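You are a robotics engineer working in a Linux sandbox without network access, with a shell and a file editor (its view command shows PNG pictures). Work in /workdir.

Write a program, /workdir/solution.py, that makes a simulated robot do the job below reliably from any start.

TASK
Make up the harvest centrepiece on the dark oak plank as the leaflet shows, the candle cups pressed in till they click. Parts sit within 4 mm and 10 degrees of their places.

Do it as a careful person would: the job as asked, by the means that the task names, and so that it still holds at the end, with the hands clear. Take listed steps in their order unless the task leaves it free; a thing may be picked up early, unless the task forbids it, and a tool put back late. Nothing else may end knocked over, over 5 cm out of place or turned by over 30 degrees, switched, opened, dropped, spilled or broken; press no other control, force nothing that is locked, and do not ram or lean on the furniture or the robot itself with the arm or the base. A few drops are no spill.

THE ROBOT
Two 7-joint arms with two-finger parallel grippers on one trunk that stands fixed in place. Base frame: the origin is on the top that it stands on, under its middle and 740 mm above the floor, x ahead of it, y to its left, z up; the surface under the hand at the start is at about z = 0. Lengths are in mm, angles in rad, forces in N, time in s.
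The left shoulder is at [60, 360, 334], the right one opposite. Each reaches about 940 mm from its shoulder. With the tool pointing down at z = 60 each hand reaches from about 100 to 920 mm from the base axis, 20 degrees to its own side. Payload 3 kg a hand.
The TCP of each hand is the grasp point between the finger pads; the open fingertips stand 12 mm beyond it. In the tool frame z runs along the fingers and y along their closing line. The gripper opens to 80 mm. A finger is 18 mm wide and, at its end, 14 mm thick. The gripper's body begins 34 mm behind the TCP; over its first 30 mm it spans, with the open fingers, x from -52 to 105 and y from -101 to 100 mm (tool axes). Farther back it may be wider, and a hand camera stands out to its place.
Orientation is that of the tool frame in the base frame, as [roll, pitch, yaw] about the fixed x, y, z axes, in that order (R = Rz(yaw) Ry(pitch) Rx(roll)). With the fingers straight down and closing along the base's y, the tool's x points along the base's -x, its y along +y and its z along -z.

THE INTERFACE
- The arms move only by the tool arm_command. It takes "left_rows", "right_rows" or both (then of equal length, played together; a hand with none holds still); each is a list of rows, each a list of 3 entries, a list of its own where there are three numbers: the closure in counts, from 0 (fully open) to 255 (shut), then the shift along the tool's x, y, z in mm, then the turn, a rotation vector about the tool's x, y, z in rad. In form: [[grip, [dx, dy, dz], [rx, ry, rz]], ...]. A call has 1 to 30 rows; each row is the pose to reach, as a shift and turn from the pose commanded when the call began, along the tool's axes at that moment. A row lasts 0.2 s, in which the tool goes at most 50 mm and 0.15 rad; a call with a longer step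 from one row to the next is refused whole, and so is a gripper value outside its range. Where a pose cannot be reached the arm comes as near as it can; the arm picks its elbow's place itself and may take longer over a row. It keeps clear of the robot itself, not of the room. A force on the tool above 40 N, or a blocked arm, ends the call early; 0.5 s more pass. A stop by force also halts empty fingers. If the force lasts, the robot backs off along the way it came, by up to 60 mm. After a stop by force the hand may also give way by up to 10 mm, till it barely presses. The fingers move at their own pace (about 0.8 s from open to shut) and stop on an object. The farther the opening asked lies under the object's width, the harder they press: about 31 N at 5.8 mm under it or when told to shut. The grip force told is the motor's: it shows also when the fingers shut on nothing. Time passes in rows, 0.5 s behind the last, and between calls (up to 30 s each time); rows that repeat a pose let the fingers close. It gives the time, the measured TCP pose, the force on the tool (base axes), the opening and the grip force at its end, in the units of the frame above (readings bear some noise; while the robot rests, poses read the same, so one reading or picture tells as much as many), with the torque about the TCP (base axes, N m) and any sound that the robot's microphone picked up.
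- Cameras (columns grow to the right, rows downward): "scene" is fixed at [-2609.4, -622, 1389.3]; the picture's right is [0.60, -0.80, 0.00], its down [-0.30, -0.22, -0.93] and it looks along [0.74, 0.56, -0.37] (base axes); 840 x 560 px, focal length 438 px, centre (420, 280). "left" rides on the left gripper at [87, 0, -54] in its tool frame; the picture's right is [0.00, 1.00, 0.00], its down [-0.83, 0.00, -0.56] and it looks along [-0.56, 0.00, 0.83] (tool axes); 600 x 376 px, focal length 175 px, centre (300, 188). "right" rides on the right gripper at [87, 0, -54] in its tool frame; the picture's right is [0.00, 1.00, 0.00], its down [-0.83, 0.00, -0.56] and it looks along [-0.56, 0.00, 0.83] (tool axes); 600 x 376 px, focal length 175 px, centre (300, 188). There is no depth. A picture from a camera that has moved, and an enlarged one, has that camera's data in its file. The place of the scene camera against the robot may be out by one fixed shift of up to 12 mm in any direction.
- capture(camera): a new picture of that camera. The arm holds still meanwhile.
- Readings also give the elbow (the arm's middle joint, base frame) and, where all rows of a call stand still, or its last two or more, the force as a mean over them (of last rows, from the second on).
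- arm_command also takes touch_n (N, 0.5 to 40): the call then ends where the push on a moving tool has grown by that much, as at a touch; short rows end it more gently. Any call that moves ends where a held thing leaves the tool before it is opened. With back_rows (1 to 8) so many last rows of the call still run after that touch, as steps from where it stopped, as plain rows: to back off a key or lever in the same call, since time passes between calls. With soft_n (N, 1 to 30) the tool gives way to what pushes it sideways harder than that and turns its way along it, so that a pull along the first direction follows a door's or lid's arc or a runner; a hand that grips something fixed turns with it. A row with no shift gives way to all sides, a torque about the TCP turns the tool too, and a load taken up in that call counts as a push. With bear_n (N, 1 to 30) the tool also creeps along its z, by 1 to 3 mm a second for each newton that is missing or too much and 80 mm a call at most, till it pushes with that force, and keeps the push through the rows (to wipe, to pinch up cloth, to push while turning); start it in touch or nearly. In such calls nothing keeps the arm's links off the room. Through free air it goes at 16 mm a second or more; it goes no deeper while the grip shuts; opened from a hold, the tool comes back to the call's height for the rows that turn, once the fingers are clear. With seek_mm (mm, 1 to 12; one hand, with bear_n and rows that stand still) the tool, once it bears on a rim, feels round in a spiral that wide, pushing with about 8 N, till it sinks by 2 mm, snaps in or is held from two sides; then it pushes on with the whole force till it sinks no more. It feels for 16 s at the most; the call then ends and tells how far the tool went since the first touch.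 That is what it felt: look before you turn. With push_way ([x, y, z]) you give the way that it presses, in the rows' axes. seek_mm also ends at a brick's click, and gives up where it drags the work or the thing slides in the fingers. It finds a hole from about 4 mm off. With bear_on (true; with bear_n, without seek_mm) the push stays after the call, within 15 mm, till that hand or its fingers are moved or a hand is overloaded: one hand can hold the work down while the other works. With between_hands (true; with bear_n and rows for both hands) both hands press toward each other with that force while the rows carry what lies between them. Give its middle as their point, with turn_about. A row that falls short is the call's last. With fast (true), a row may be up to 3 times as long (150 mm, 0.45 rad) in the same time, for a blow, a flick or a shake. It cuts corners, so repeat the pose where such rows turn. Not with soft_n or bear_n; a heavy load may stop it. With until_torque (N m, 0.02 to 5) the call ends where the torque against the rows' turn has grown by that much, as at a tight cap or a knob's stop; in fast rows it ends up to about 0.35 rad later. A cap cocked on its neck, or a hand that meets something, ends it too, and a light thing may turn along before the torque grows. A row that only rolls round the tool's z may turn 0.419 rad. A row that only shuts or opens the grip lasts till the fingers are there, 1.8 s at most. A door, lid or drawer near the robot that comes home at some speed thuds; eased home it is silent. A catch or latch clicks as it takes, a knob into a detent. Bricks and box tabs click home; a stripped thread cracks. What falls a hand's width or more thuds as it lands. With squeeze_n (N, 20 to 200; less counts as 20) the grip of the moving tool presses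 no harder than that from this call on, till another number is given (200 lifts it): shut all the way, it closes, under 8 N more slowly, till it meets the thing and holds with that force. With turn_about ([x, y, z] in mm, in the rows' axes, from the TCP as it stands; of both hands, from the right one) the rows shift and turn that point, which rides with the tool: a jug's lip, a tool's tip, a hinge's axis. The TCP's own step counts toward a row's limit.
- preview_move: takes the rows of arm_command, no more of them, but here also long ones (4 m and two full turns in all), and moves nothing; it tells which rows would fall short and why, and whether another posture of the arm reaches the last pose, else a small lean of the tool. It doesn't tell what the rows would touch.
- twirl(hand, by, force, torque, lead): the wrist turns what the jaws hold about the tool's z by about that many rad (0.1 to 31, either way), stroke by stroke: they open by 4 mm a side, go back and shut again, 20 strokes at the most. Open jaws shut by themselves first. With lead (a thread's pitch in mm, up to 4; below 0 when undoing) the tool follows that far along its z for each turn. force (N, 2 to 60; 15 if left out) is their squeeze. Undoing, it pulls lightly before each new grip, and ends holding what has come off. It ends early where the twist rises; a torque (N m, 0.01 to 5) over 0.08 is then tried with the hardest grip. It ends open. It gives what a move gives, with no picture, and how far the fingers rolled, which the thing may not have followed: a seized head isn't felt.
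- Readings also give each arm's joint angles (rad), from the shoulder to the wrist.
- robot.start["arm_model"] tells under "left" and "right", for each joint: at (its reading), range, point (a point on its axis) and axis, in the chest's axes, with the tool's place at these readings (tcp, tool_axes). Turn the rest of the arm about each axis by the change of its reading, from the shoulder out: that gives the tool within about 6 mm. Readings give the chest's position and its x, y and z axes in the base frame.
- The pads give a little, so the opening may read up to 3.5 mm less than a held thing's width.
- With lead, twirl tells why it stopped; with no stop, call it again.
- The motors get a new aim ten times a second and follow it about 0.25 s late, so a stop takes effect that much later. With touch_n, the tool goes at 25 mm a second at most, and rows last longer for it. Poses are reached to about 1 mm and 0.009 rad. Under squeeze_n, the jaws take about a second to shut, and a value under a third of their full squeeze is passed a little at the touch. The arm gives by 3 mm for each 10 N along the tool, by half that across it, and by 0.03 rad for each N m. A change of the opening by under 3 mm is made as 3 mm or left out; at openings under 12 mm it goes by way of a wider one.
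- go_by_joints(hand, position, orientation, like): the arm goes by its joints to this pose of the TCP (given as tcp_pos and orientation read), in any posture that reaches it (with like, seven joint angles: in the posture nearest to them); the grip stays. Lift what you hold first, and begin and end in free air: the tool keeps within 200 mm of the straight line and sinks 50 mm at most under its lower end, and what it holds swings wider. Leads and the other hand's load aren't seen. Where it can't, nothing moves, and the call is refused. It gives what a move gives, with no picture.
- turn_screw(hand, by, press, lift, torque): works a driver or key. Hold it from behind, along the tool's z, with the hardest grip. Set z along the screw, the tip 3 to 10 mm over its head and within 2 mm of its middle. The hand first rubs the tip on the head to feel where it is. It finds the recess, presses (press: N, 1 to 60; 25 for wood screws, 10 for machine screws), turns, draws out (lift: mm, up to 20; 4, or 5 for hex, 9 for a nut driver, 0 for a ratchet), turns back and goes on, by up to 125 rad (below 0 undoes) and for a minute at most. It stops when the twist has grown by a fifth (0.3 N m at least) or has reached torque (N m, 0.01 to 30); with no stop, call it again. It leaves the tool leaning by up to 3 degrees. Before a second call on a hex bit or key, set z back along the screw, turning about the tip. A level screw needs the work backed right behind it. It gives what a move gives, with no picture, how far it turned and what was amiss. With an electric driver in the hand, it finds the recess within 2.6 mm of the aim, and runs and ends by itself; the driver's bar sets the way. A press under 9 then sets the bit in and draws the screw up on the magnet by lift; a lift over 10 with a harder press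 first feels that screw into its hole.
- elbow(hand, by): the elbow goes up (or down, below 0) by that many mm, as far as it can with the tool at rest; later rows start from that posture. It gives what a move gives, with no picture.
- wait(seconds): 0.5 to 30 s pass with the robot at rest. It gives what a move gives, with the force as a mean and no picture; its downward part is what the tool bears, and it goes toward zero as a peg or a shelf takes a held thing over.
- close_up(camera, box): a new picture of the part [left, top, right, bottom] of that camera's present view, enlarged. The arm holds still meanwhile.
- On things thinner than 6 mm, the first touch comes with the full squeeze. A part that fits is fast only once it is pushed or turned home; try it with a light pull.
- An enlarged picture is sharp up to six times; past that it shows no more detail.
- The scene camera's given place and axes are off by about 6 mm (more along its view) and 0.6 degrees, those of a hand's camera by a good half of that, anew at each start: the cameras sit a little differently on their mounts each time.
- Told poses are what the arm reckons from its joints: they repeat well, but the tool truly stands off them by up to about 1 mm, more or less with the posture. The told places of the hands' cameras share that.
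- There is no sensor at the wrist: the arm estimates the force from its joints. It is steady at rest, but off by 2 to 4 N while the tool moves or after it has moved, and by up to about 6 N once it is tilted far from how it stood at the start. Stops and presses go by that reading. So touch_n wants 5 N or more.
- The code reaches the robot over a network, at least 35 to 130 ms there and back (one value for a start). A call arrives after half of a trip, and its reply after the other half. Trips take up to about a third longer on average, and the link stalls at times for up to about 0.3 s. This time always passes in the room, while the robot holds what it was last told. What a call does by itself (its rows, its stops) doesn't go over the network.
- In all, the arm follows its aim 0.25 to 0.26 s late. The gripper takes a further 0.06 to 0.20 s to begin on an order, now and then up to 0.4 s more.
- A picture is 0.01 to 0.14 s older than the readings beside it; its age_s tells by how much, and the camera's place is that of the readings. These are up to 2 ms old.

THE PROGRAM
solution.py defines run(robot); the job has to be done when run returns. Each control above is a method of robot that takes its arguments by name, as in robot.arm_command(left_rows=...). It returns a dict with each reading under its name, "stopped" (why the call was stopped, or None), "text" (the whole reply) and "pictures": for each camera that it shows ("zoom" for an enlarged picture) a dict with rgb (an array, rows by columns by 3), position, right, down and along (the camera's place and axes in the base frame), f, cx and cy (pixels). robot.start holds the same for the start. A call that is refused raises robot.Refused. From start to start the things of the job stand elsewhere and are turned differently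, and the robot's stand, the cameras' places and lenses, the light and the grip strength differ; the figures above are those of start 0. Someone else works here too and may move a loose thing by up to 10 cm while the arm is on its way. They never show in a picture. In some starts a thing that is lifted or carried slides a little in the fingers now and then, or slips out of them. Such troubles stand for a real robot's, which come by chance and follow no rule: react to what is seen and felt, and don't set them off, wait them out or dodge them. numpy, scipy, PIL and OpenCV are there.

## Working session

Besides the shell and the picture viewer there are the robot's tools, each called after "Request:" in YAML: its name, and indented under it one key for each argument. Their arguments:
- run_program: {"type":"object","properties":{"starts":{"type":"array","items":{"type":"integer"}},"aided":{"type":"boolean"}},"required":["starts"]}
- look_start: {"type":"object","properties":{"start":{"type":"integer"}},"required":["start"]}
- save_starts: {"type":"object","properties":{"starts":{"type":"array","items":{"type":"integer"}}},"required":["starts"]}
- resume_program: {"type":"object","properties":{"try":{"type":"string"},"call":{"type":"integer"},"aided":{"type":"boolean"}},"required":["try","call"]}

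Start 0 reads:
time: 0.0
left_tcp_pos: [518.8, 18.2, 321.9]
left_orientation: [-3.142, 0.0, -3.142]
left_ft_force: [0.0, 0.0, 0.0]
left_ft_torque: [0.0, 0.0, 0.0]
left_opening: 80.1
left_grip_force: 0.0
left_joint angles: [0.576, 0.082, 0.066, 1.993, -0.007, 1.066, 0.644]
left_elbow: [148.1, 297.1, 642.1]
right_tcp_pos: [444.6, -339.9, 317.5]
right_orientation: [3.142, 0.0, -3.142]
right_ft_force: [0.0, 0.0, 0.0]
right_ft_torque: [0.0, 0.0, 0.0]
right_opening: 80.1
right_grip_force: 0.0
right_joint angles: [0.035, -0.485, 0.017, 2.597, 0.009, 1.03, 0.045]
right_elbow: [-13.8, -361.0, 652.0]
chest position: [0.1, 0.1, 333.9]
chest axes: [[1.0, -0.0002, 0.0], [0.0002, 1.0, 0.0], [0.0, 0.0, 1.0]]
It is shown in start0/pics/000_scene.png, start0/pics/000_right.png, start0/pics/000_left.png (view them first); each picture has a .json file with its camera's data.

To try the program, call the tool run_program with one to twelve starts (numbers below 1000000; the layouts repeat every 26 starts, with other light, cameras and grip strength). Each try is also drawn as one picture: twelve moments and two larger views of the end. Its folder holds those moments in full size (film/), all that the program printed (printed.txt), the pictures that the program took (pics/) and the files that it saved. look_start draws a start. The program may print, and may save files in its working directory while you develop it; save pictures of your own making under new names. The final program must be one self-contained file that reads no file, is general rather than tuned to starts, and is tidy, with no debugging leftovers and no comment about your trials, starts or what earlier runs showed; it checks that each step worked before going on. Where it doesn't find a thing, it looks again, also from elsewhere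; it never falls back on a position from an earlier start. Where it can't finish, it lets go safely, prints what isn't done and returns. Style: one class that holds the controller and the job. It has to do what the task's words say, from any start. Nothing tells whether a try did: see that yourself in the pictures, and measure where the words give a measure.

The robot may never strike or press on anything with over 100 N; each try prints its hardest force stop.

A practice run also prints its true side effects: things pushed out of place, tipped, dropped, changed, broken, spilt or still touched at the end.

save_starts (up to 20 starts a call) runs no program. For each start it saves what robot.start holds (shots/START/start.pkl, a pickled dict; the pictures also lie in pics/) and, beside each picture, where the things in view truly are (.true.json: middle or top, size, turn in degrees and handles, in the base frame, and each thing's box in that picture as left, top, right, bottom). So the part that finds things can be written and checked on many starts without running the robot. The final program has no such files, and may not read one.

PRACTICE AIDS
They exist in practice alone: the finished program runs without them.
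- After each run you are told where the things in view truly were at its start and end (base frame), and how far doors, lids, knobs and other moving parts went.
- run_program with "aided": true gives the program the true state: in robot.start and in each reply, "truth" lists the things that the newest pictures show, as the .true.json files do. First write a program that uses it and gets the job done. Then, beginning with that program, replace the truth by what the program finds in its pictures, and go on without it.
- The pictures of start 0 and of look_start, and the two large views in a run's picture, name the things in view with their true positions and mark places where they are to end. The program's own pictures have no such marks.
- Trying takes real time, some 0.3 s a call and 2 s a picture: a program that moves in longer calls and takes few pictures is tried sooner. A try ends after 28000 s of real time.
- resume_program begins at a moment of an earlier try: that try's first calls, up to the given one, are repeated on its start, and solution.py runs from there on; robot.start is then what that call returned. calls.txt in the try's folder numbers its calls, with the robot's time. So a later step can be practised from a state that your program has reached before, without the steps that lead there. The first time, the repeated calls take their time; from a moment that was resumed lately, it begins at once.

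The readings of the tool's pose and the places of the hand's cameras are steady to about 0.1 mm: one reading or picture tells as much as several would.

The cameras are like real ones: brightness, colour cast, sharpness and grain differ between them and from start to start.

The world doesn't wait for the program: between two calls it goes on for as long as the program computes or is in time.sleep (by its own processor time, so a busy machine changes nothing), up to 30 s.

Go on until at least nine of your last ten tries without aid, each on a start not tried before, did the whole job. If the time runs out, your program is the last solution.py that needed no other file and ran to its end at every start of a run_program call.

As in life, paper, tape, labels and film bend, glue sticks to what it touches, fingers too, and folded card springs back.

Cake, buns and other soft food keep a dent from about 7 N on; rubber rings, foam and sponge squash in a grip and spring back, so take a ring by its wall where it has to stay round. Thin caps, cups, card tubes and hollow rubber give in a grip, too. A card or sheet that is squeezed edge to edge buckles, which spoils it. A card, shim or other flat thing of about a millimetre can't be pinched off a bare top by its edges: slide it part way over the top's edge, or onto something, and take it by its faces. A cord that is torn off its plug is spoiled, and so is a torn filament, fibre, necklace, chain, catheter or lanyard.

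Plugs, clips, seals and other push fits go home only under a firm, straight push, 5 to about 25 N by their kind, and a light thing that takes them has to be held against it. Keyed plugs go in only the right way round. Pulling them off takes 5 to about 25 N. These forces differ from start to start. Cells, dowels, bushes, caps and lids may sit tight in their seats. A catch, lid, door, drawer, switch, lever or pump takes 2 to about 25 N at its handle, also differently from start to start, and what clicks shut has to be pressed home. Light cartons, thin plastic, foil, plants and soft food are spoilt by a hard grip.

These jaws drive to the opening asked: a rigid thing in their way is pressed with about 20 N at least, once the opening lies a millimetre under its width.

```bash
cd /workdir; ls -laR . | head -50; cat start0/pics/*.json; nproc; python3 -V
```

```text
.:
total 16
drwxr-xr-x  4 agent agent 4096 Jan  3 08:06 .
drwxr-xr-x 22 root  root  4096 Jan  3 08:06 ..
drwxr-xr-x  2 agent agent 4096 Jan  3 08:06 pics
drwxr-xr-x  3 agent agent 4096 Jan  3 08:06 start0

./pics:
total 8
drwxr-xr-x 2 agent agent 4096 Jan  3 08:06 .
drwxr-xr-x 4 agent agent 4096 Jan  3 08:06 ..

./start0:
total 12
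drwxr-xr-x 3 agent agent 4096 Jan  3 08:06 .
drwxr-xr-x 4 agent agent 4096 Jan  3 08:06 ..
drwxr-xr-x 2 agent agent 4096 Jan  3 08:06 pics

./start0/pics:
total 1476
drwxr-xr-x 2 agent agent   4096 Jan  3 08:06 .
drwxr-xr-x 3 agent agent   4096 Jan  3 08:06 ..
-rw-r--r-- 1 agent agent    191 Jan  1  1970 000_left.json
-rw-r--r-- 1 agent agent 310779 Jan  1  1970 000_left.png
-rw-r--r-- 1 agent agent    193 Jan  1  1970 000_right.json
-rw-r--r-- 1 agent agent 363877 Jan  1  1970 000_right.png
-rw-r--r-- 1 agent agent    199 Jan  1  1970 000_scene.json
-rw-r--r-- 1 agent agent 811180 Jan  1  1970 000_scene.png
{"position": [432.2, 19.5, 375.0], "right": [-0.0005, 1.0, 0.0002], "down": [0.8257, 0.0003, 0.5641], "along": [0.5641, 0.0005, -0.8257], "f": 174.7, "cx": 300.0, "cy": 188.0, "age_s": 0.045}{"position": [358.2, -339.3, 371.6], "right": [-0.0006, 1.0, 0.0003], "down": [0.8263, 0.0003, 0.5632], "along": [0.5632, 0.0005, -0.8263], "f": 174.7, "cx": 300.0, "cy": 188.0, "age_s": 0.037}{"position": [-2609.4, -622.0, 1389.3], "right": [0.6026, -0.7981, 0.0], "down": [-0.2958, -0.2234, -0.9288], "along": [0.7412, 0.5596, -0.3707], "f": 438.1, "cx": 420.0, "cy": 280.0, "age_s": 0.124}2
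Python 3.13.15
```

View /workdir/start0/pics/000_scene.png

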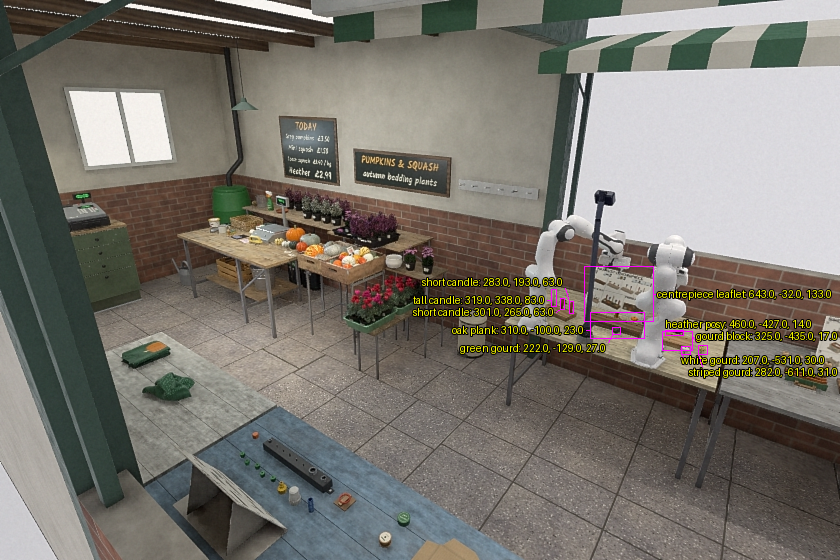

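View /workdir/start0/pics/000_right.png

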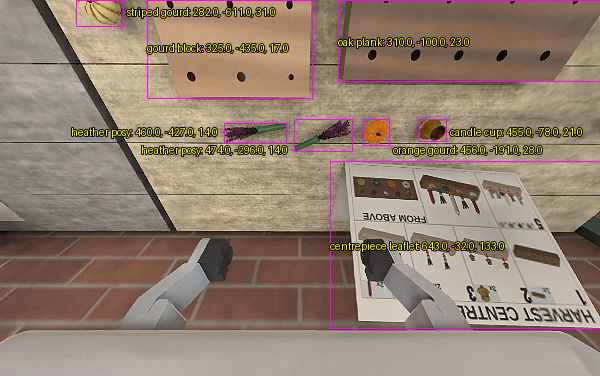

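View /workdir/start0/pics/000_left.png

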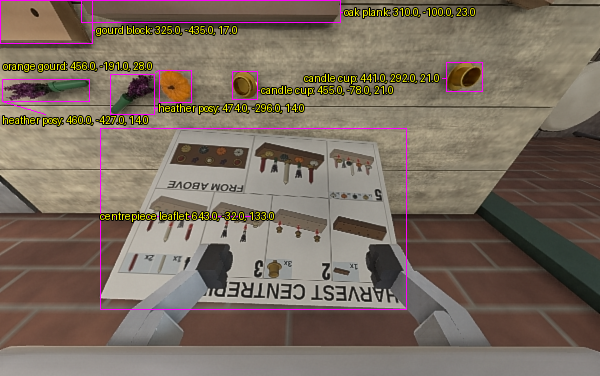

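Request:
save_starts:
  starts: [0,1,2,3,4,5,6,7,8,9,10,11,12,13,14,15,16,17,18,19]

```text
shots/0: start.pkl, pics/000_scene.true.json, pics/000_right.true.json, pics/000_left.true.json
shots/1: start.pkl, pics/000_scene.true.json, pics/000_right.true.json, pics/000_left.true.json
shots/2: start.pkl, pics/000_scene.true.json, pics/000_right.true.json, pics/000_left.true.json
shots/3: start.pkl, pics/000_scene.true.json, pics/000_right.true.json, pics/000_left.true.json
shots/4: start.pkl, pics/000_scene.true.json, pics/000_right.true.json, pics/000_left.true.json
shots/5: start.pkl, pics/000_scene.true.json, pics/000_right.true.json, pics/000_left.true.json
shots/6: start.pkl, pics/000_scene.true.json, pics/000_right.true.json, pics/000_left.true.json
shots/7: start.pkl, pics/000_scene.true.json, pics/000_right.true.json, pics/000_left.true.json
shots/8: start.pkl, pics/000_scene.true.json, pics/000_right.true.json, pics/000_left.true.json
shots/9: start.pkl, pics/000_scene.true.json, pics/000_right.true.json, pics/000_left.true.json
shots/10: start.pkl, pics/000_scene.true.json, pics/000_right.true.json, pics/000_left.true.json
shots/11: start.pkl, pics/000_scene.true.json, pics/000_right.true.json, pics/000_left.true.json
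shots/12: start.pkl, pics/000_scene.true.json, pics/000_right.true.json, pics/000_left.true.json
shots/13: start.pkl, pics/000_scene.true.json, pics/000_right.true.json, pics/000_left.true.json
shots/14: start.pkl, pics/000_scene.true.json, pics/000_right.true.json, pics/000_left.true.json
shots/15: start.pkl, pics/000_scene.true.json, pics/000_right.true.json, pics/000_left.true.json
shots/16: start.pkl, pics/000_scene.true.json, pics/000_right.true.json, pics/000_left.true.json
shots/17: start.pkl, pics/000_scene.true.json, pics/000_right.true.json, pics/000_left.true.json
shots/18: start.pkl, pics/000_scene.true.json, pics/000_right.true.json, pics/000_left.true.json
shots/19: start.pkl, pics/000_scene.true.json, pics/000_right.true.json, pics/000_left.true.json
```

Request:
save_starts:
  starts: [20,21,22,23,24,25]

```text
shots/20: start.pkl, pics/000_scene.true.json, pics/000_right.true.json, pics/000_left.true.json
shots/21: start.pkl, pics/000_scene.true.json, pics/000_right.true.json, pics/000_left.true.json
shots/22: start.pkl, pics/000_scene.true.json, pics/000_right.true.json, pics/000_left.true.json
shots/23: start.pkl, pics/000_scene.true.json, pics/000_right.true.json, pics/000_left.true.json
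shots/24: start.pkl, pics/000_scene.true.json, pics/000_right.true.json, pics/000_left.true.json
shots/25: start.pkl, pics/000_scene.true.json, pics/000_right.true.json, pics/000_left.true.json
```

```bash
cd /workdir; ls shots/0 shots/0/pics; cat shots/0/pics/*scene*.true.json; python3 -c "
import pickle
d=pickle.load(open('shots/0/start.pkl','rb'))
for k,v in d.items():
    if k!='pictures': print(k,v)
"; pip list 2>/dev/null
```

```text
shots/0:
pics
start.pkl

shots/0/pics:
000_left.json
000_left.png
000_left.true.json
000_right.json
000_right.png
000_right.true.json
000_scene.json
000_scene.png
000_scene.true.json
{"time_s": 0.0, "things": [{"name": "oak plank", "centre": [310.0, -100.0, 23.0], "size": [340.0, 120.0, 45.0], "yaw": -90.0, "tilt": 0, "foot_top_z": [0.0, 45.0], "box": [590, 312, 644, 338]}, {"name": "short candle", "centre": [301.0, 265.0, 63.0], "size": [21.0, 21.0, 110.0], "yaw": -104.0, "tilt": 0, "foot_top_z": [8.0, 118.0], "box": [560, 298, 564, 309]}, {"name": "tall candle", "centre": [319.0, 338.0, 83.0], "size": [21.0, 21.0, 150.0], "yaw": -104.0, "tilt": 0, "foot_top_z": [8.0, 158.0], "box": [551, 289, 556, 306]}, {"name": "short candle", "centre": [283.0, 193.0, 63.0], "size": [21.0, 21.0, 110.0], "yaw": -104.0, "tilt": 0, "foot_top_z": [8.0, 118.0], "box": [569, 301, 573, 313]}, {"name": "white gourd", "centre": [207.0, -531.0, 30.0], "size": [47.0, 46.0, 60.0], "yaw": 167.0, "tilt": 0, "foot_top_z": [0.0, 60.0], "box": [681, 346, 690, 354]}, {"name": "orange gourd", "centre": [456.0, -191.0, 28.0], "size": [47.0, 47.0, 57.0], "yaw": 14.0, "tilt": 0, "foot_top_z": [0.0, 57.0]}, {"name": "green gourd", "centre": [222.0, -129.0, 27.0], "size": [45.0, 47.0, 69.0], "yaw": -79.0, "tilt": 133, "foot_top_z": [-18.0, 72.0], "box": [612, 327, 620,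 334]}, {"name": "striped gourd", "centre": [282.0, -611.0, 31.0], "size": [46.0, 46.0, 62.0], "yaw": -96.0, "tilt": 0, "foot_top_z": [0.0, 62.0], "box": [698, 345, 707, 354]}, {"name": "heather posy", "centre": [460.0, -427.0, 14.0], "size": [36.0, 36.0, 124.0], "yaw": 9.0, "tilt": 82, "foot_top_z": [-16.0, 43.0], "box": [665, 330, 683, 335]}, {"name": "heather posy", "centre": [474.0, -296.0, 14.0], "size": [36.0, 36.0, 124.0], "yaw": -122.0, "tilt": 82, "foot_top_z": [-16.0, 44.0]}, {"name": "candle cup", "centre": [441.0, 292.0, 21.0], "size": [42.0, 42.0, 42.0], "yaw": 160.0, "tilt": 0, "foot_top_z": [0.0, 42.0]}, {"name": "candle cup", "centre": [455.0, -78.0, 21.0], "size": [42.0, 42.0, 42.0], "yaw": -109.0, "tilt": 0, "foot_top_z": [0.0, 42.0]}, {"name": "centrepiece leaflet", "centre": [643.0, -32.0, 133.0], "size": [420.0, 193.0, 265.0], "yaw": -94.0, "tilt": 0, "foot_top_z": [0.0, 265.0], "box": [584, 266, 653, 321]}, {"name": "gourd block", "centre": [325.0, -435.0, 17.0], "size": [224.0, 144.0, 34.0], "yaw": -90.0, "tilt": 0, "foot_top_z": [0.0, 34.0], "box": [662, 331, 692, 350]}]}stopped None
text time: 0.0
left_tcp_pos: [518.8, 18.2, 321.9]
left_orientation: [-3.142, 0.0, -3.142]
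left_ft_force: [0.0, 0.0, 0.0]
left_ft_torque: [0.0, 0.0, 0.0]
left_opening: 80.1
left_grip_force: 0.0
left_joint angles: [0.576, 0.082, 0.066, 1.993, -0.007, 1.066, 0.644]
left_elbow: [148.1, 297.1, 642.1]
right_tcp_pos: [444.6, -339.9, 317.5]
right_orientation: [3.142, 0.0, -3.142]
right_ft_force: [0.0, 0.0, 0.0]
right_ft_torque: [0.0, 0.0, 0.0]
right_opening: 80.1
right_grip_force: 0.0
right_joint angles: [0.035, -0.485, 0.017, 2.597, 0.009, 1.03, 0.045]
right_elbow: [-13.8, -361.0, 652.0]
chest position: [0.1, 0.1, 333.9]
chest axes: [[1.0, -0.0002, 0.0], [0.0002, 1.0, 0.0], [0.0, 0.0, 1.0]]
time 0.0
left_tcp_pos [518.8, 18.2, 321.9]
left_orientation [-3.142, 0.0, -3.142]
left_ft_force [0.0, 0.0, 0.0]
left_ft_torque [0.0, 0.0, 0.0]
left_opening 80.1
left_grip_force 0.0
left_joint angles [0.576, 0.082, 0.066, 1.993, -0.007, 1.066, 0.644]
left_elbow [148.1, 297.1, 642.1]
right_tcp_pos [444.6, -339.9, 317.5]
right_orientation [3.142, 0.0, -3.142]
right_ft_force [0.0, 0.0, 0.0]
right_ft_torque [0.0, 0.0, 0.0]
right_opening 80.1
right_grip_force 0.0
right_joint angles [0.035, -0.485, 0.017, 2.597, 0.009, 1.03, 0.045]
right_elbow [-13.8, -361.0, 652.0]
chest position [0.1, 0.1, 333.9]
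chest axes [[1.0, -0.0002, 0.0], [0.0002, 1.0, 0.0], [0.0, 0.0, 1.0]]
arm_model {'left': {'at': [0.57578, 0.08186, 0.06597, 1.99334, -0.00628, 1.0664, 0.6442], 'range': [[-2.86234, 2.86234], [-1.72788, 1.72788], [-2.86234, 2.86234], [0.10472, 3.03687], [-2.86234, 2.86234], [-0.57596, 3.12414], [-3.64774, 2.07694]], 'point': [[60.0, 360.0, 0.0], [60.0, 360.0, 0.0], [81.7, 345.9, 315.0], [147.5, 296.7, 308.3], [448.5, 71.2, 195.0], [448.5, 71.2, 195.0], [518.8, 18.3, 88.0]], 'axis': [[0.0, 0.0, -1.0], [0.5444, 0.8388, 0.0], [-0.0685, 0.0445, -0.9967], [0.5983, 0.8012, -0.0054], [-0.7, 0.526, 0.4831], [0.6008, 0.7994, 0.0001], [-0.0002, 0.0001, 1.0]], 'slides': [False, False, False, False, False, False, False], 'tcp': [518.9, 18.3, -12.0], 'tool_axes': [[-1.0, 0.0002, -0.0002], [0.0002, 1.0, -0.0001], [0.0002, -0.0001, -1.0]]}, 'right': {'at': [0.03438, -0.48485, 0.0171, 2.59775, 0.00908, 1.0294, 0.0452], 'range': [[-2.86234, 2.86234], [-1.72788, 1.72788], [-2.86234, 2.86234], [0.10472, 3.03687], [-2.86234, 2.86234], [-0.57596, 3.12414], [-3.64774, 2.07694]], 'point': [[60.0, -360.0, 0.0], [60.0, -360.0, 0.0], [-87.2, -365.1, 279.6], [-14.3, -361.2, 318.1], [356.8, -343.8, 190.6], [356.8, -343.8, 190.6], [444.6, -339.9, 83.5]], 'axis': [[0.0, 0.0, 1.0], [-0.0344, 0.9994, 0.0], [-0.4657, -0.016, 0.8848], [-0.0495, 0.9987, -0.0079], [0.8557, 0.0383, -0.5161], [-0.0448, 0.999, -0.0002], [-0.0009, -0.0002, -1.0]], 'slides': [False, False, False, False, False, False, False], 'tcp': [444.5, -339.9, -16.5], 'tool_axes': [[-1.0, 0.0003, 0.0009], [0.0003, 1.0, -0.0002], [-0.0009, -0.0002, -1.0]]}}
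```

```bash
cd /workdir; python3 -c "
import json,glob
for s in range(26):
    T={}
    for c in ['scene','left','right']:
        for t in json.load(open(f'shots/{s}/pics/000_{c}.true.json'))['things']:
            T[(t['name'],tuple(t['centre']))]=t
    print('--',s, json.load(open(f'shots/{s}/pics/000_scene.json'))['position'])
    for k in sorted(T):
        t=T[k]; print('  ',t['name'],*[int(v) for v in t['centre']],'|',*[int(v) for v in t['size']],'|',int(t['yaw']),t['tilt'],{k:v for k,v in t.items() if k not in ['name','centre','size','yaw','tilt','box','foot_top_z']} or '')
" > truths.txt; head -150 truths.txt; python3 -c "import cv2,scipy,numpy;print(cv2.__version__,scipy.__version__,numpy.__version__)"; python3 -c "import torch"; python3 -c "import sklearn"; python3 -c "import matplotlib"; which gcc g++ cc; free -g
```

```text
-- 0 [-2609.4, -622.0, 1389.3]
   candle cup 441 292 21 | 42 42 42 | 160 0 
   candle cup 455 -78 21 | 42 42 42 | -109 0 
   centrepiece leaflet 643 -32 133 | 420 193 265 | -94 0 
   gourd block 325 -435 17 | 224 144 34 | -90 0 
   green gourd 222 -129 27 | 45 47 69 | -79 133 
   heather posy 460 -427 14 | 36 36 124 | 9 82 
   heather posy 474 -296 14 | 36 36 124 | -122 82 
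   oak plank 310 -100 23 | 340 120 45 | -90 0 
   orange gourd 456 -191 28 | 47 47 57 | 14 0 
   short candle 283 193 63 | 21 21 110 | -104 0 
   short candle 301 265 63 | 21 21 110 | -104 0 
   striped gourd 282 -611 31 | 46 46 62 | -96 0 
   tall candle 319 338 83 | 21 21 150 | -104 0 
   white gourd 207 -531 30 | 47 46 60 | 167 0 
-- 1 [-2511.9, -574.7, 1549.1]
   candle block 325 230 17 | 216 130 34 | -90 0 
   centrepiece leaflet 630 -54 133 | 420 193 265 | -90 0 
   gourd block 325 -435 17 | 224 144 34 | -90 0 
   green gourd 302 -571 29 | 45 47 69 | -169 147 
   heather posy 204 -454 14 | 36 36 124 | -20 82 
   heather posy 552 -407 14 | 36 36 124 | -52 82 
   oak plank 292 -54 23 | 340 120 45 | -147 0 
   short candle 360 155 63 | 21 21 110 | -90 0 
   short candle 360 230 63 | 21 21 110 | -90 0 
   striped gourd 429 -250 31 | 46 46 62 | -22 0 
   tall candle 360 305 83 | 21 21 150 | -90 0 
   white gourd 438 -447 30 | 47 46 60 | -67 0 
-- 2 [-2682.9, 163.8, 1231.6]
   candle block 351 571 17 | 216 130 34 | -78 0 
   candle cup 232 577 21 | 42 42 42 | -169 0 
   candle cup 243 679 21 | 42 42 42 | -38 0 
   candle cup 471 468 21 | 42 42 42 | -127 0 
   centrepiece leaflet 631 153 133 | 420 193 265 | -89 0 
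   gourd block 325 -135 17 | 224 144 34 | -90 0 
   green gourd 182 -67 29 | 45 47 69 | 6 145 
   heather posy 104 -63 14 | 36 36 124 | 2 82 
   heather posy 438 23 14 | 36 36 124 | 54 82 
   oak plank 296 224 23 | 340 120 45 | -90 0 
   orange gourd 186 215 28 | 47 47 57 | -61 0 
   short candle 385 578 63 | 21 21 110 | -78 0 
   short candle 400 505 63 | 21 21 110 | -78 0 
   striped gourd 327 -300 31 | 46 46 62 | -155 0 
   tall candle 370 652 83 | 21 21 150 | -78 0 
   white gourd 200 -251 30 | 47 46 60 | 84 0 
-- 3 [-2937.7, -1599.2, 1270.4]
   candle cup 207 306 21 | 42 42 42 | 116 0 
   candle cup 447 100 21 | 42 42 42 | -78 0 
   centrepiece leaflet 621 -126 133 | 420 193 265 | -82 0 
   gourd block 248 -478 17 | 224 144 34 | -115 0 
   green gourd 361 -481 23 | 45 47 69 | 149 95 
   heather posy 178 -128 14 | 36 36 124 | -171 82 
   heather posy 205 -625 14 | 36 36 124 | 97 82 
   oak plank 324 -87 23 | 340 120 45 | -89 0 
   orange gourd 428 -143 28 | 47 47 57 | 174 0 
   short candle 400 271 63 | 21 21 110 | -84 0 
   short candle 408 197 63 | 21 21 110 | -84 0 
   striped gourd 89 -482 26 | 46 46 62 | 82 144 
   tall candle 392 346 83 | 21 21 150 | -84 0 
   white gourd 373 -335 24 | 47 46 60 | -154 139 
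-- 4 [-1993.5, 5284.6, 1300.1]
   candle block 294 494 17 | 216 130 34 | -92 0 
   candle cup 321 649 21 | 42 42 42 | -144 0 
   candle cup 451 558 21 | 42 42 42 | -38 0 
   candle cup 456 450 21 | 42 42 42 | -43 0 
   centrepiece leaflet 632 197 133 | 420 193 265 | -91 0 
   gourd block 325 -185 17 | 224 144 34 | -90 0 
   oak plank 309 193 23 | 340 120 45 | -134 0 
   orange gourd 376 -42 17 | 47 47 57 | 177 56 
   short candle 327 418 63 | 21 21 110 | -92 0 
   short candle 329 493 63 | 21 21 110 | -92 0 
   tall candle 332 568 83 | 21 21 150 | -92 0 
-- 5 [-2343.0, -1585.6, 1523.6]
   candle block 209 525 17 | 216 130 34 | -72 0 
   candle cup 105 627 21 | 42 42 42 | 54 0 
   candle cup 430 401 21 | 42 42 42 | 49 0 
   centrepiece leaflet 611 293 133 | 420 193 265 | -94 0 
   gourd block 325 -135 17 | 224 144 34 | -90 0 
   green gourd 158 12 29 | 45 47 69 | -40 148 
   heather posy 271 -355 14 | 36 36 124 | -106 82 
   heather posy 544 -184 14 | 36 36 124 | 49 82 
   oak plank 291 160 23 | 340 120 45 | -148 0 
   orange gourd 461 -79 28 | 47 47 57 | -104 0 
   short candle 242 536 63 | 21 21 110 | -72 0 
   short candle 266 464 63 | 21 21 110 | -72 0 
   striped gourd 185 -186 31 | 46 46 62 | 17 0 
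   tall candle 219 607 83 | 21 21 150 | -72 0 
   white gourd 521 -275 30 | 47 46 60 | 129 0 
-- 6 [-95.0, 16.0, 873.9]
   candle block 308 543 17 | 216 130 34 | -89 0 
   candle cup 190 264 21 | 42 42 42 | 130 0 
   candle cup 452 453 21 | 42 42 42 | 108 0 
   centrepiece leaflet 641 253 133 | 420 193 265 | -93 0 
   green gourd 455 -65 29 | 45 47 69 | 117 146 
   heather posy 187 -209 14 | 36 36 124 | -59 82 
   heather posy 457 142 14 | 36 36 124 | -90 82 
   oak plank 306 195 23 | 340 120 45 | -90 0 
   orange gourd 492 -108 23 | 47 47 57 | 72 146 
   short candle 342 543 63 | 21 21 110 | -89 0 
   short candle 344 468 63 | 21 21 110 | -89 0 
   striped gourd 351 -288 31 | 46 46 62 | 22 0 
   tall candle 341 618 83 | 21 21 150 | -89 0 
   white gourd 232 -237 18 | 47 46 60 | -96 56 
-- 7 [-1942.5, -705.3, 743.0]
   candle block 289 277 17 | 216 130 34 | -80 0 
   candle cup 372 163 17 | 42 42 42 | -167 48 
   centrepiece leaflet 597 -19 133 | 420 193 265 | -92 0 
   gourd block 320 -397 17 | 224 144 34 | -89 0 
   green gourd 264 -255 20 | 45 47 69 | 7 58 
   heather posy 388 -166 14 | 36 36 124 | 48 82 
   heather posy 448 -57 20 | 36 36 124 | -76 94 
   oak plank 260 -50 23 | 340 120 45 | -90 0 
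   orange gourd 147 -496 28 | 47 47 57 | -9 0 
   short candle 323 283 63 | 21 21 110 | -80 0 
   short candle 336 209 63 | 21 21 110 | -80 0 
   striped gourd 454 -298 26 | 46 46 62 | -160 144 
   tall candle 310 357 83 | 21 21 150 | -80 0 
   white gourd 420 -452 30 | 47 46 60 | -95 0 
-- 8 [-1167.1, -1696.0, 1334.4]
   candle block 420 356 17 | 216 130 34 | -65 0 
   candle cup 217 316 21 | 42 42 42 | 152 0 
   candle cup 237 158 21 | 42 42 42 | 147 0 
   candle cup 403 490 21 | 42 42 42 | 128 0 
   centrepiece leaflet 623 -112 133 | 420 193 265 | -85 0 
   gourd block 325 -335 17 | 224 144 34 | -90 0 
   heather posy 434 -534 14 | 36 36 124 | -121 82 
   heather posy 465 -287 14 | 36 36 124 | -8 82 
   oak plank 386 -29 23 | 340 120 45 | -94 0 
   orange gourd 234 -350 18 | 47 47 57 | 107 55 
   short candle 452 371 63 | 21 21 110 | -65 0 
   short candle 484 303 63 | 21 21 110 | -65 0 
   striped gourd 208 -118 31 | 46 46 62 | -40 0 
   tall candle 420 439 83 | 21 21 150 | -65 0 
   white gourd 216 -456 30 | 47 46 60 | 54 0 
-- 9 [-2448.3, 44.9, 1506.1]
   candle block 291 465 17 | 216 130 34 | -87 0 
   candle cup 291 647 21 | 42 42 42 | -3 0 
   candle cup 357 621 21 | 42 42 42 | -147 0 
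   candle cup 443 511 21 | 42 42 42 | -23 0 
   centrepiece leaflet 640 111 133 | 420 193 265 | -86 0 
   gourd block 334 -174 17 | 224 144 34 | -92 0 
   green gourd 508 -87 27 | 45 47 69 | 4 141 
   heather posy 130 14 14 | 36 36 124 | 148 82 
   heather posy 195 -213 14 | 36 36 124 | 156 82 
   oak plank 329 157 23 | 340 120 45 | -91 0 
   orange gourd 244 -115 18 | 47 47 57 | 69 54 
   short candle 326 467 63 | 21 21 110 | -87 0 
   short candle 329 392 63 | 21 21 110 | -87 0 
   striped gourd 457 -6 31 | 46 46 62 | 119 0 
   tall candle 322 542 83 | 21 21 150 | -87 0 
4.12.0 1.16.1 2.3.5
               total        used        free      shared  buff/cache   available
Mem:               3           0           3           0           0           3
Swap:              0           0           0Traceback (most recent call last):
  File "<string>", line 1, in <module>
    import torch
ModuleNotFoundError: No module named 'torch'
Traceback (most recent call last):
  File "<string>", line 1, in <module>
    import sklearn
ModuleNotFoundError: No module named 'sklearn'
Traceback (most recent call last):
  File "<string>", line 1, in <module>
    import matplotlib
ModuleNotFoundError: No module named 'matplotlib'
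which: no gcc in (/usr/local/sbin:/usr/local/bin:/usr/sbin:/usr/bin:/sbin:/bin)
which: no g++ in (/usr/local/sbin:/usr/local/bin:/usr/sbin:/usr/bin:/sbin:/bin)
which: no cc in (/usr/local/sbin:/usr/local/bin:/usr/sbin:/usr/bin:/sbin:/bin)
```

Request:
look_start:
  start: 1

```text
time: 0.0
left_tcp_pos: [630.7, 74.6, 284.2]
left_orientation: [3.14, -0.002, -3.141]
left_ft_force: [0.0, 0.0, 0.0]
left_ft_torque: [0.0, 0.0, 0.0]
left_opening: 80.0
left_grip_force: 0.0
left_joint angles: [0.377, 0.314, 0.096, 1.773, -0.035, 1.058, 0.485]
left_elbow: [220.2, 288.1, 609.1]
right_tcp_pos: [450.3, -494.4, 265.4]
right_orientation: [-3.141, -0.002, -3.141]
right_ft_force: [0.0, 0.0, 0.0]
right_ft_torque: [0.0, 0.0, 0.0]
right_opening: 80.0
right_grip_force: 0.1
right_joint angles: [-0.349, -0.318, 0.017, 2.597, 0.007, 0.862, -0.337]
right_elbow: [42.0, -352.0, 660.0]
chest position: [-0.0, -0.1, 334.0]
chest axes: [[1.0, 0.0, 0.0], [0.0, 1.0, 0.0], [0.0, 0.0, 1.0]]
pictures: runs/003_start1/pics/000_scene.png, runs/003_start1/pics/000_right.png, runs/003_start1/pics/000_left.png
```

View /workdir/runs/003_start1/pics/000_scene.png

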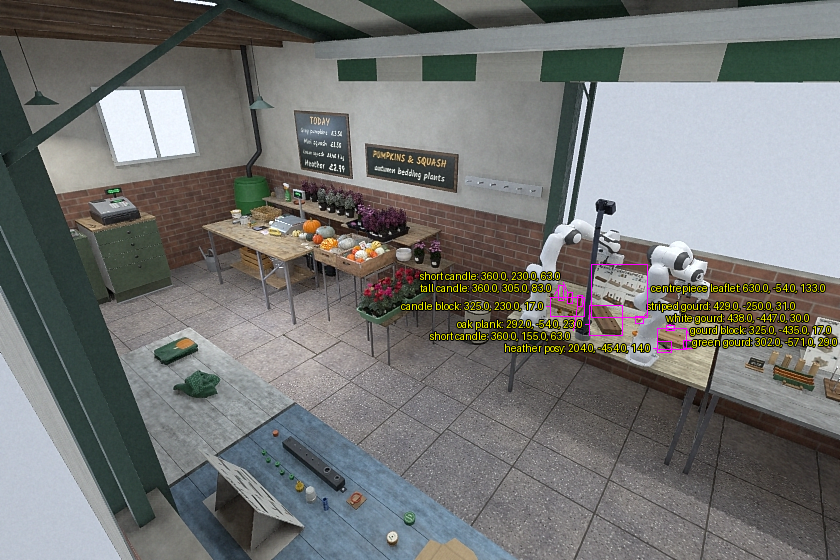

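View /workdir/shots/6/pics/000_scene.png

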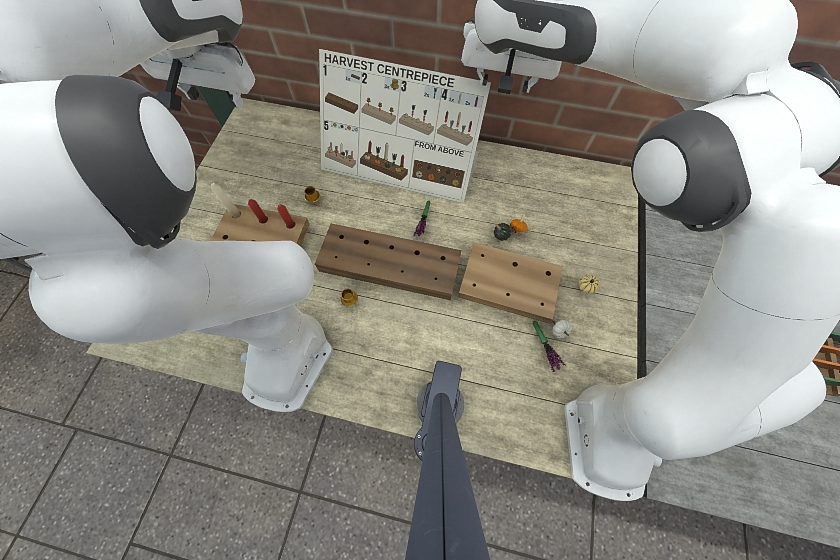

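```bash
cd /workdir; grep -E -- "^--|plank|leaflet" truths.txt | paste - - - | cut -c1-200; grep -E -v "^--" truths.txt | awk '{print $1,$2}' | sort | uniq -c; python3 -c "
import pickle
for s in range(26):
    d=pickle.load(open(f'shots/{s}/start.pkl','rb'))
    print(s,d['left_tcp_pos'],d['right_tcp_pos'],d['chest position'],d['pictures']['left']['f'],d['pictures']['right']['f'],d['pictures']['scene']['f'],d['arm_model']['left']['point'][0])
"
```

```text
-- 0 [-2609.4, -622.0, 1389.3]	   centrepiece leaflet 643 -32 133 | 420 193 265 | -94 0 	   oak plank 310 -100 23 | 340 120 45 | -90 0 
-- 1 [-2511.9, -574.7, 1549.1]	   centrepiece leaflet 630 -54 133 | 420 193 265 | -90 0 	   oak plank 292 -54 23 | 340 120 45 | -147 0 
-- 2 [-2682.9, 163.8, 1231.6]	   centrepiece leaflet 631 153 133 | 420 193 265 | -89 0 	   oak plank 296 224 23 | 340 120 45 | -90 0 
-- 3 [-2937.7, -1599.2, 1270.4]	   centrepiece leaflet 621 -126 133 | 420 193 265 | -82 0 	   oak plank 324 -87 23 | 340 120 45 | -89 0 
-- 4 [-1993.5, 5284.6, 1300.1]	   centrepiece leaflet 632 197 133 | 420 193 265 | -91 0 	   oak plank 309 193 23 | 340 120 45 | -134 0 
-- 5 [-2343.0, -1585.6, 1523.6]	   centrepiece leaflet 611 293 133 | 420 193 265 | -94 0 	   oak plank 291 160 23 | 340 120 45 | -148 0 
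-- 6 [-95.0, 16.0, 873.9]	   centrepiece leaflet 641 253 133 | 420 193 265 | -93 0 	   oak plank 306 195 23 | 340 120 45 | -90 0 
-- 7 [-1942.5, -705.3, 743.0]	   centrepiece leaflet 597 -19 133 | 420 193 265 | -92 0 	   oak plank 260 -50 23 | 340 120 45 | -90 0 
-- 8 [-1167.1, -1696.0, 1334.4]	   centrepiece leaflet 623 -112 133 | 420 193 265 | -85 0 	   oak plank 386 -29 23 | 340 120 45 | -94 0 
-- 9 [-2448.3, 44.9, 1506.1]	   centrepiece leaflet 640 111 133 | 420 193 265 | -86 0 	   oak plank 329 157 23 | 340 120 45 | -91 0 
-- 10 [-2343.5, -935.4, 1042.6]	   centrepiece leaflet 585 14 133 | 420 193 265 | -78 0 	   oak plank 248 -129 23 | 340 120 45 | 19 0 
-- 11 [-2346.4, -1680.2, 1242.9]	   centrepiece leaflet 621 148 133 | 420 193 265 | -90 0 	   oak plank 266 161 23 | 340 120 45 | -83 0 
-- 12 [-2821.1, -2118.4, 1463.9]	   centrepiece leaflet 584 188 133 | 420 193 265 | -85 0 	   oak plank 182 165 23 | 340 120 45 | 3 0 
-- 13 [-1594.6, -1168.4, 846.5]	   centrepiece leaflet 612 128 133 | 420 193 265 | -87 0 	   oak plank 306 97 23 | 340 120 45 | -91 0 
-- 14 [-749.6, -754.9, 1460.5]	   centrepiece leaflet 586 217 133 | 420 193 265 | -93 0 	   oak plank 345 101 23 | 340 120 45 | -80 0 
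-- 15 [-94.2, 22.6, 875.9]	   centrepiece leaflet 598 275 133 | 420 193 265 | -94 0 	   oak plank 314 170 23 | 340 120 45 | -89 0 
-- 16 [-2129.3, -1224.0, 1034.5]	   centrepiece leaflet 610 161 133 | 420 193 265 | -89 0 	   oak plank 239 98 23 | 340 120 45 | 78 0 
-- 17 [-2084.8, -871.8, 1185.6]	   centrepiece leaflet 632 164 133 | 420 193 265 | -92 0 	   oak plank 310 100 23 | 340 120 45 | -90 0 
-- 18 [-1402.4, -739.1, 1144.1]	   centrepiece leaflet 642 94 133 | 420 193 265 | -94 0 	   oak plank 321 130 23 | 340 120 45 | -86 0 
-- 19 [-94.9, 26.3, 876.4]	   centrepiece leaflet 604 145 133 | 420 193 265 | -90 0 	   oak plank 259 180 23 | 340 120 45 | 91 0 
-- 20 [-2007.2, -1206.4, 1347.4]	   centrepiece leaflet 628 269 133 | 420 193 265 | -93 0 	   oak plank 250 205 23 | 340 120 45 | 7 0 
-- 21 [-1253.3, -1025.2, 823.3]	   centrepiece leaflet 604 89 133 | 420 193 265 | -91 0 	   oak plank 258 -21 23 | 340 120 45 | 85 0 
-- 22 [-93.9, 2.5, 873.3]	   centrepiece leaflet 586 5 133 | 420 193 265 | -89 0 	   oak plank 246 105 23 | 340 120 45 | 165 0 
-- 23 [-901.2, -1934.5, 1111.9]	   centrepiece leaflet 615 -251 133 | 420 193 265 | -92 0 	   oak plank 269 -200 23 | 340 120 45 | 104 0 
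-- 24 [-86.3, 2.7, 879.5]	   centrepiece leaflet 638 10 133 | 420 193 265 | -94 0 	   oak plank 332 126 23 | 340 120 45 | -90 0 
-- 25 [-880.8, -1429.5, 1255.9]	   centrepiece leaflet 617 -80 133 | 420 193 265 | -83 0 	   oak plank 286 -39 23 | 340 120 45 | -172 0 
     20 candle block
     55 candle cup
     26 centrepiece leaflet
     20 gourd block
     24 green gourd
     49 heather posy
     26 oak plank
     23 orange gourd
     49 short candle
     24 striped gourd
     23 tall candle
     23 white gourd
0 [518.8, 18.2, 321.9] [444.6, -339.9, 317.5] [0.1, 0.1, 333.9] 174.7 174.7 438.1 [60.0, 360.0, 0.0]
1 [630.7, 74.6, 284.2] [450.3, -494.4, 265.4] [-0.0, -0.1, 334.0] 174.7 174.7 410.3 [60.0, 360.0, 0.0]
2 [339.1, 489.4, 290.2] [478.8, 77.9, 360.3] [0.0, 0.0, 333.9] 174.7 174.7 769.3 [60.0, 360.0, 0.0]
3 [524.5, -21.5, 324.0] [409.7, -533.6, 274.0] [0.0, -0.0, 334.0] 174.7 174.7 652.9 [60.0, 360.0, 0.0]
4 [444.5, 499.5, 364.8] [656.4, -33.1, 255.0] [-0.1, 0.0, 334.1] 174.7 174.7 458.6 [60.0, 360.0, 0.0]
5 [379.3, 520.4, 284.4] [518.3, 27.8, 309.2] [0.1, -0.1, 333.9] 174.7 174.7 642.0 [60.0, 360.0, 0.0]
6 [421.4, 557.2, 343.9] [663.5, 8.0, 287.4] [0.1, -0.1, 333.8] 174.7 174.7 381.1 [60.0, 360.0, 0.0]
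7 [633.5, 191.6, 275.2] [513.7, -226.5, 275.4] [0.1, -0.1, 333.9] 174.7 174.7 348.1 [60.0, 360.0, 0.0]
8 [506.4, 186.0, 306.9] [536.8, -264.2, 339.0] [0.2, 0.1, 333.9] 174.7 174.7 661.6 [60.0, 360.0, 0.0]
9 [296.9, 454.7, 328.4] [479.1, 77.6, 264.8] [-0.1, 0.1, 334.1] 174.7 174.7 360.1 [60.0, 360.0, 0.0]
10 [519.9, -91.3, 336.7] [416.4, -527.4, 273.4] [0.2, 0.1, 333.9] 174.7 174.7 424.9 [60.0, 360.0, 0.0]
11 [458.9, 321.7, 349.7] [555.8, -67.0, 289.2] [0.1, 0.2, 333.7] 174.7 174.7 630.5 [60.0, 360.0, 0.0]
12 [433.9, 512.4, 349.0] [598.6, 70.1, 335.0] [-0.1, -0.1, 333.9] 174.7 174.7 729.7 [60.0, 360.0, 0.0]
13 [414.9, 373.8, 357.3] [614.8, -13.4, 289.9] [0.1, 0.0, 334.0] 174.7 174.7 489.7 [60.0, 360.0, 0.0]
14 [394.2, 445.9, 281.5] [484.1, -31.6, 259.6] [-0.1, -0.1, 333.8] 174.7 174.7 442.3 [60.0, 360.0, 0.0]
15 [507.2, 440.2, 293.7] [626.8, -59.4, 315.7] [0.0, -0.1, 334.0] 174.7 174.7 430.4 [60.0, 360.0, 0.0]
16 [562.9, 339.3, 342.3] [643.5, -106.3, 334.5] [-0.0, 0.1, 334.2] 174.7 174.7 541.7 [60.0, 360.0, 0.0]
17 [540.5, 347.5, 333.8] [526.0, -183.2, 357.2] [-0.0, 0.1, 334.0] 174.7 174.7 440.6 [60.0, 360.0, 0.0]
18 [490.4, 435.4, 298.5] [625.1, -23.1, 341.9] [-0.1, 0.1, 334.0] 174.7 174.7 369.1 [60.0, 360.0, 0.0]
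19 [475.1, 470.5, 303.2] [573.9, 18.1, 353.1] [-0.1, 0.0, 333.9] 174.7 174.7 313.9 [60.0, 360.0, 0.0]
20 [444.6, 503.9, 345.3] [641.7, 18.4, 324.6] [0.1, 0.0, 333.9] 174.7 174.7 550.0 [60.0, 360.0, 0.0]
21 [643.7, 127.1, 333.4] [449.4, -301.6, 280.8] [0.0, 0.1, 333.9] 174.7 174.7 377.6 [60.0, 360.0, 0.0]
22 [549.7, 328.8, 264.3] [552.2, -90.5, 284.8] [-0.1, -0.2, 334.1] 174.7 174.7 368.9 [60.0, 360.0, 0.0]
23 [610.9, -50.0, 308.0] [327.2, -473.8, 343.7] [0.1, -0.2, 333.9] 174.7 174.7 717.3 [60.0, 360.0, 0.0]
24 [540.5, 397.4, 314.5] [564.2, -193.3, 270.3] [-0.1, -0.0, 334.0] 174.7 174.7 319.3 [60.0, 360.0, 0.0]
25 [620.6, 137.7, 291.6] [452.2, -330.0, 310.9] [0.1, -0.0, 334.0] 174.7 174.7 584.7 [60.0, 360.0, 0.0]
```

```bash
cd /workdir; mkdir -p v; python3 -c "
from PIL import Image
W=Image.new('RGB',(1680,1120))
for i,s in enumerate([15,19,22,24]):
    W.paste(Image.open(f'shots/{s}/pics/000_scene.png'),(840*(i%2),560*(i//2)))
W.save('v/heads.png')
"; sed -n 150,420p truths.txt | grep -v -E "leaflet|candle [0-9]" | cut -d'|' -f1,3 | sed 's/candle //; s/heather //; s/ gourd//; s/oak //' | tr -d '\n' | sed 's/-- /\n-- /g; s/   */; /g'
```

```text
-- 10 [-2343.5, -935.4, 1042.6]; cup 359 50 21 | 105 0; block 325 -435 17 | -90 0; green 640 -520 28 | -134 142; posy 391 -633 14 | 148 82; posy 576 -406 14 | -57 82; plank 248 -129 23 | 19 0; striped 434 -330 31 | 117 0; white 281 -628 23 | 55 137 
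-- 11 [-2346.4, -1680.2, 1242.9]; block 368 526 17 | -94 0; cup 408 243 21 | 13 0; cup 454 356 21 | -92 0; block 315 -178 17 | -88 0; green 496 -361 28 | -174 144; posy 107 -199 14 | 82 82; posy 480 -216 14 | -24 82; plank 266 161 23 | -83 0; orange 426 27 28 | 87 0; striped 445 -66 31 | 40 0 
-- 12 [-2821.1, -2118.4, 1463.9]; block 292 426 17 | -89 0; cup 260 310 39 | -137 4; cup 404 355 21 | -140 0; green 255 -67 20 | -156 58; posy 178 30 14 | -3 82; posy 418 -336 14 | 137 82; plank 182 165 23 | 3 0; orange 155 -157 28 | -77 0; striped 369 26 31 | -72 0; white 332 -392 30 | -53 0 
-- 13 [-1594.6, -1168.4, 846.5]; block 286 414 17 | -83 0; cup 215 309 17 | -100 49; cup 249 571 21 | -147 0; cup 458 490 21 | -31 0; green 469 8 29 | 137 145; posy 283 -424 14 | 44 82; posy 479 -247 14 | 48 82; plank 306 97 23 | -91 0; orange 433 -122 28 | 112 0; striped 197 56 31 | 23 0; white 183 -39 30 | 169 0 
-- 14 [-749.6, -754.9, 1460.5]; block 331 479 17 | -94 0; cup 420 332 21 | -11 0; block 325 -235 17 | -90 0; green 284 -29 28 | -177 141; posy 143 -101 14 | -41 82; posy 568 -276 14 | 41 82; plank 345 101 23 | -80 0; orange 458 -174 28 | -68 0; striped 472 -239 26 | 23 141; white 236 -372 30 | 129 0 
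-- 15 [-94.2, 22.6, 875.9]; block 230 578 17 | -108 0; cup 192 142 21 | 77 0; cup 291 461 21 | -138 0; cup 451 555 21 | -165 0; block 325 -135 17 | -90 0; green 461 188 23 | 14 95; posy 472 -23 14 | -167 82; posy 533 -257 14 | 107 82; plank 314 170 23 | -89 0; orange 210 -205 28 | 164 0; striped 452 -126 31 | -27 0; white 269 -298 30 | -170 0 
-- 16 [-2129.3, -1224.0, 1034.5]; block 274 450 17 | -100 0; cup 398 186 21 | 86 0; cup 465 375 21 | -87 0; green 106 -172 27 | 75 142; posy 393 59 14 | 30 82; plank 239 98 23 | 78 0; orange 452 -147 28 | -75 0; striped 457 -62 31 | 47 0; white 405 -339 42 | -87 1 
-- 17 [-2084.8, -871.8, 1185.6]; block 425 444 17 | -87 0; cup 427 235 21 | -131 0; block 355 -255 17 | -86 0; green 518 -119 22 | 115 86; posy 179 -122 14 | -39 82; posy 190 -202 14 | -21 82; plank 310 100 23 | -90 0; orange 347 -434 23 | 104 144; white 204 -5 30 | 8 0 
-- 18 [-1402.4, -739.1, 1144.1]; block 346 475 17 | -87 0; cup 218 358 21 | 106 0; cup 444 119 21 | 29 0; cup 460 388 21 | -176 0; green 209 -95 22 | -74 84; posy 84 -137 14 | -141 82; posy 418 -111 14 | -112 82; plank 321 130 23 | -86 0; orange 229 -144 18 | -119 55; striped 436 -42 31 | -106 0; white 367 -402 30 | -122 0 
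-- 19 [-94.9, 26.3, 876.4]; block 396 570 17 | -100 0; cup 449 234 21 | -150 0; cup 464 368 21 | 160 0; block 325 -135 17 | -90 0; green 327 -281 22 | 12 81; posy 109 -132 14 | -178 82; posy 421 96 14 | -102 82; plank 259 180 23 | 91 0; orange 424 -217 17 | 172 56; striped 199 -111 31 | 161 0; white 447 -146 30 | -53 0 
-- 20 [-2007.2, -1206.4, 1347.4]; block 368 472 17 | -78 0; cup 400 643 20 | 165 106; cup 477 412 21 | -20 0; green 425 -145 24 | -135 94; posy 202 -138 14 | 157 82; posy 362 41 14 | -48 82; plank 250 205 23 | 7 0; orange 190 -211 17 | -8 56; striped 199 -81 31 | -124 0; white 422 -335 30 | -31 0 
-- 21 [-1253.3, -1025.2, 823.3]; cup 386 23 21 | -22 0; cup 464 348 21 | -43 0; block 282 -394 17 | -71 0; green 391 -191 28 | 64 144; posy 392 -309 14 | 28 82; posy 409 -534 14 | -172 82; plank 258 -21 23 | 85 0; orange 439 -130 28 | 70 0; striped 247 -551 31 | 146 0; white 459 -425 23 | -70 139 
-- 22 [-93.9, 2.5, 873.3]; block 325 330 17 | -90 0; cup 198 315 21 | 2 0; cup 357 493 21 | 176 0; cup 448 439 21 | 37 0; block 325 -335 17 | -90 0; green 425 -319 27 | 177 131; posy 175 -237 14 | 7 82; posy 476 -357 14 | -49 82; plank 246 105 23 | 165 0; orange 437 -441 28 | -171 0; striped 273 -104 31 | -174 0; white 309 -453 42 | -170 6 
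-- 23 [-901.2, -1934.5, 1111.9]; cup 185 102 17 | 29 49; cup 456 51 21 | -125 0; cup 464 -130 21 | 91 0; block 258 -554 17 | -93 0; green 440 -195 20 | 11 64; posy 278 -423 36 | -74 57; posy 457 -681 14 | 105 82; plank 269 -200 23 | 104 0; orange 396 -523 23 | -38 145; striped 436 -359 31 | 38 0; white 124 -509 24 | -48 139 
-- 24 [-86.3, 2.7, 879.5]; block 372 469 17 | -113 0; cup 188 171 21 | -127 0; cup 229 426 21 | -22 0; cup 456 165 21 | -163 0; block 325 -235 17 | -90 0; green 460 -242 28 | -22 143; posy 129 -125 14 | 138 82; posy 463 -120 14 | 16 82; plank 332 126 23 | -90 0; orange 208 -8 28 | 17 0; striped 206 -80 31 | 24 0; white 293 -386 30 | 141 0 
-- 25 [-880.8, -1429.5, 1255.9]; cup 278 389 21 | -25 0; block 325 -435 17 | -90 0; green 487 -351 28 | -160 143; posy 151 -595 14 | -162 82; posy 491 -541 14 | 16 82; plank 286 -39 23 | -172 0; striped 313 -575 31 | -14 0; white 437 -449 30 | -159 0 
```

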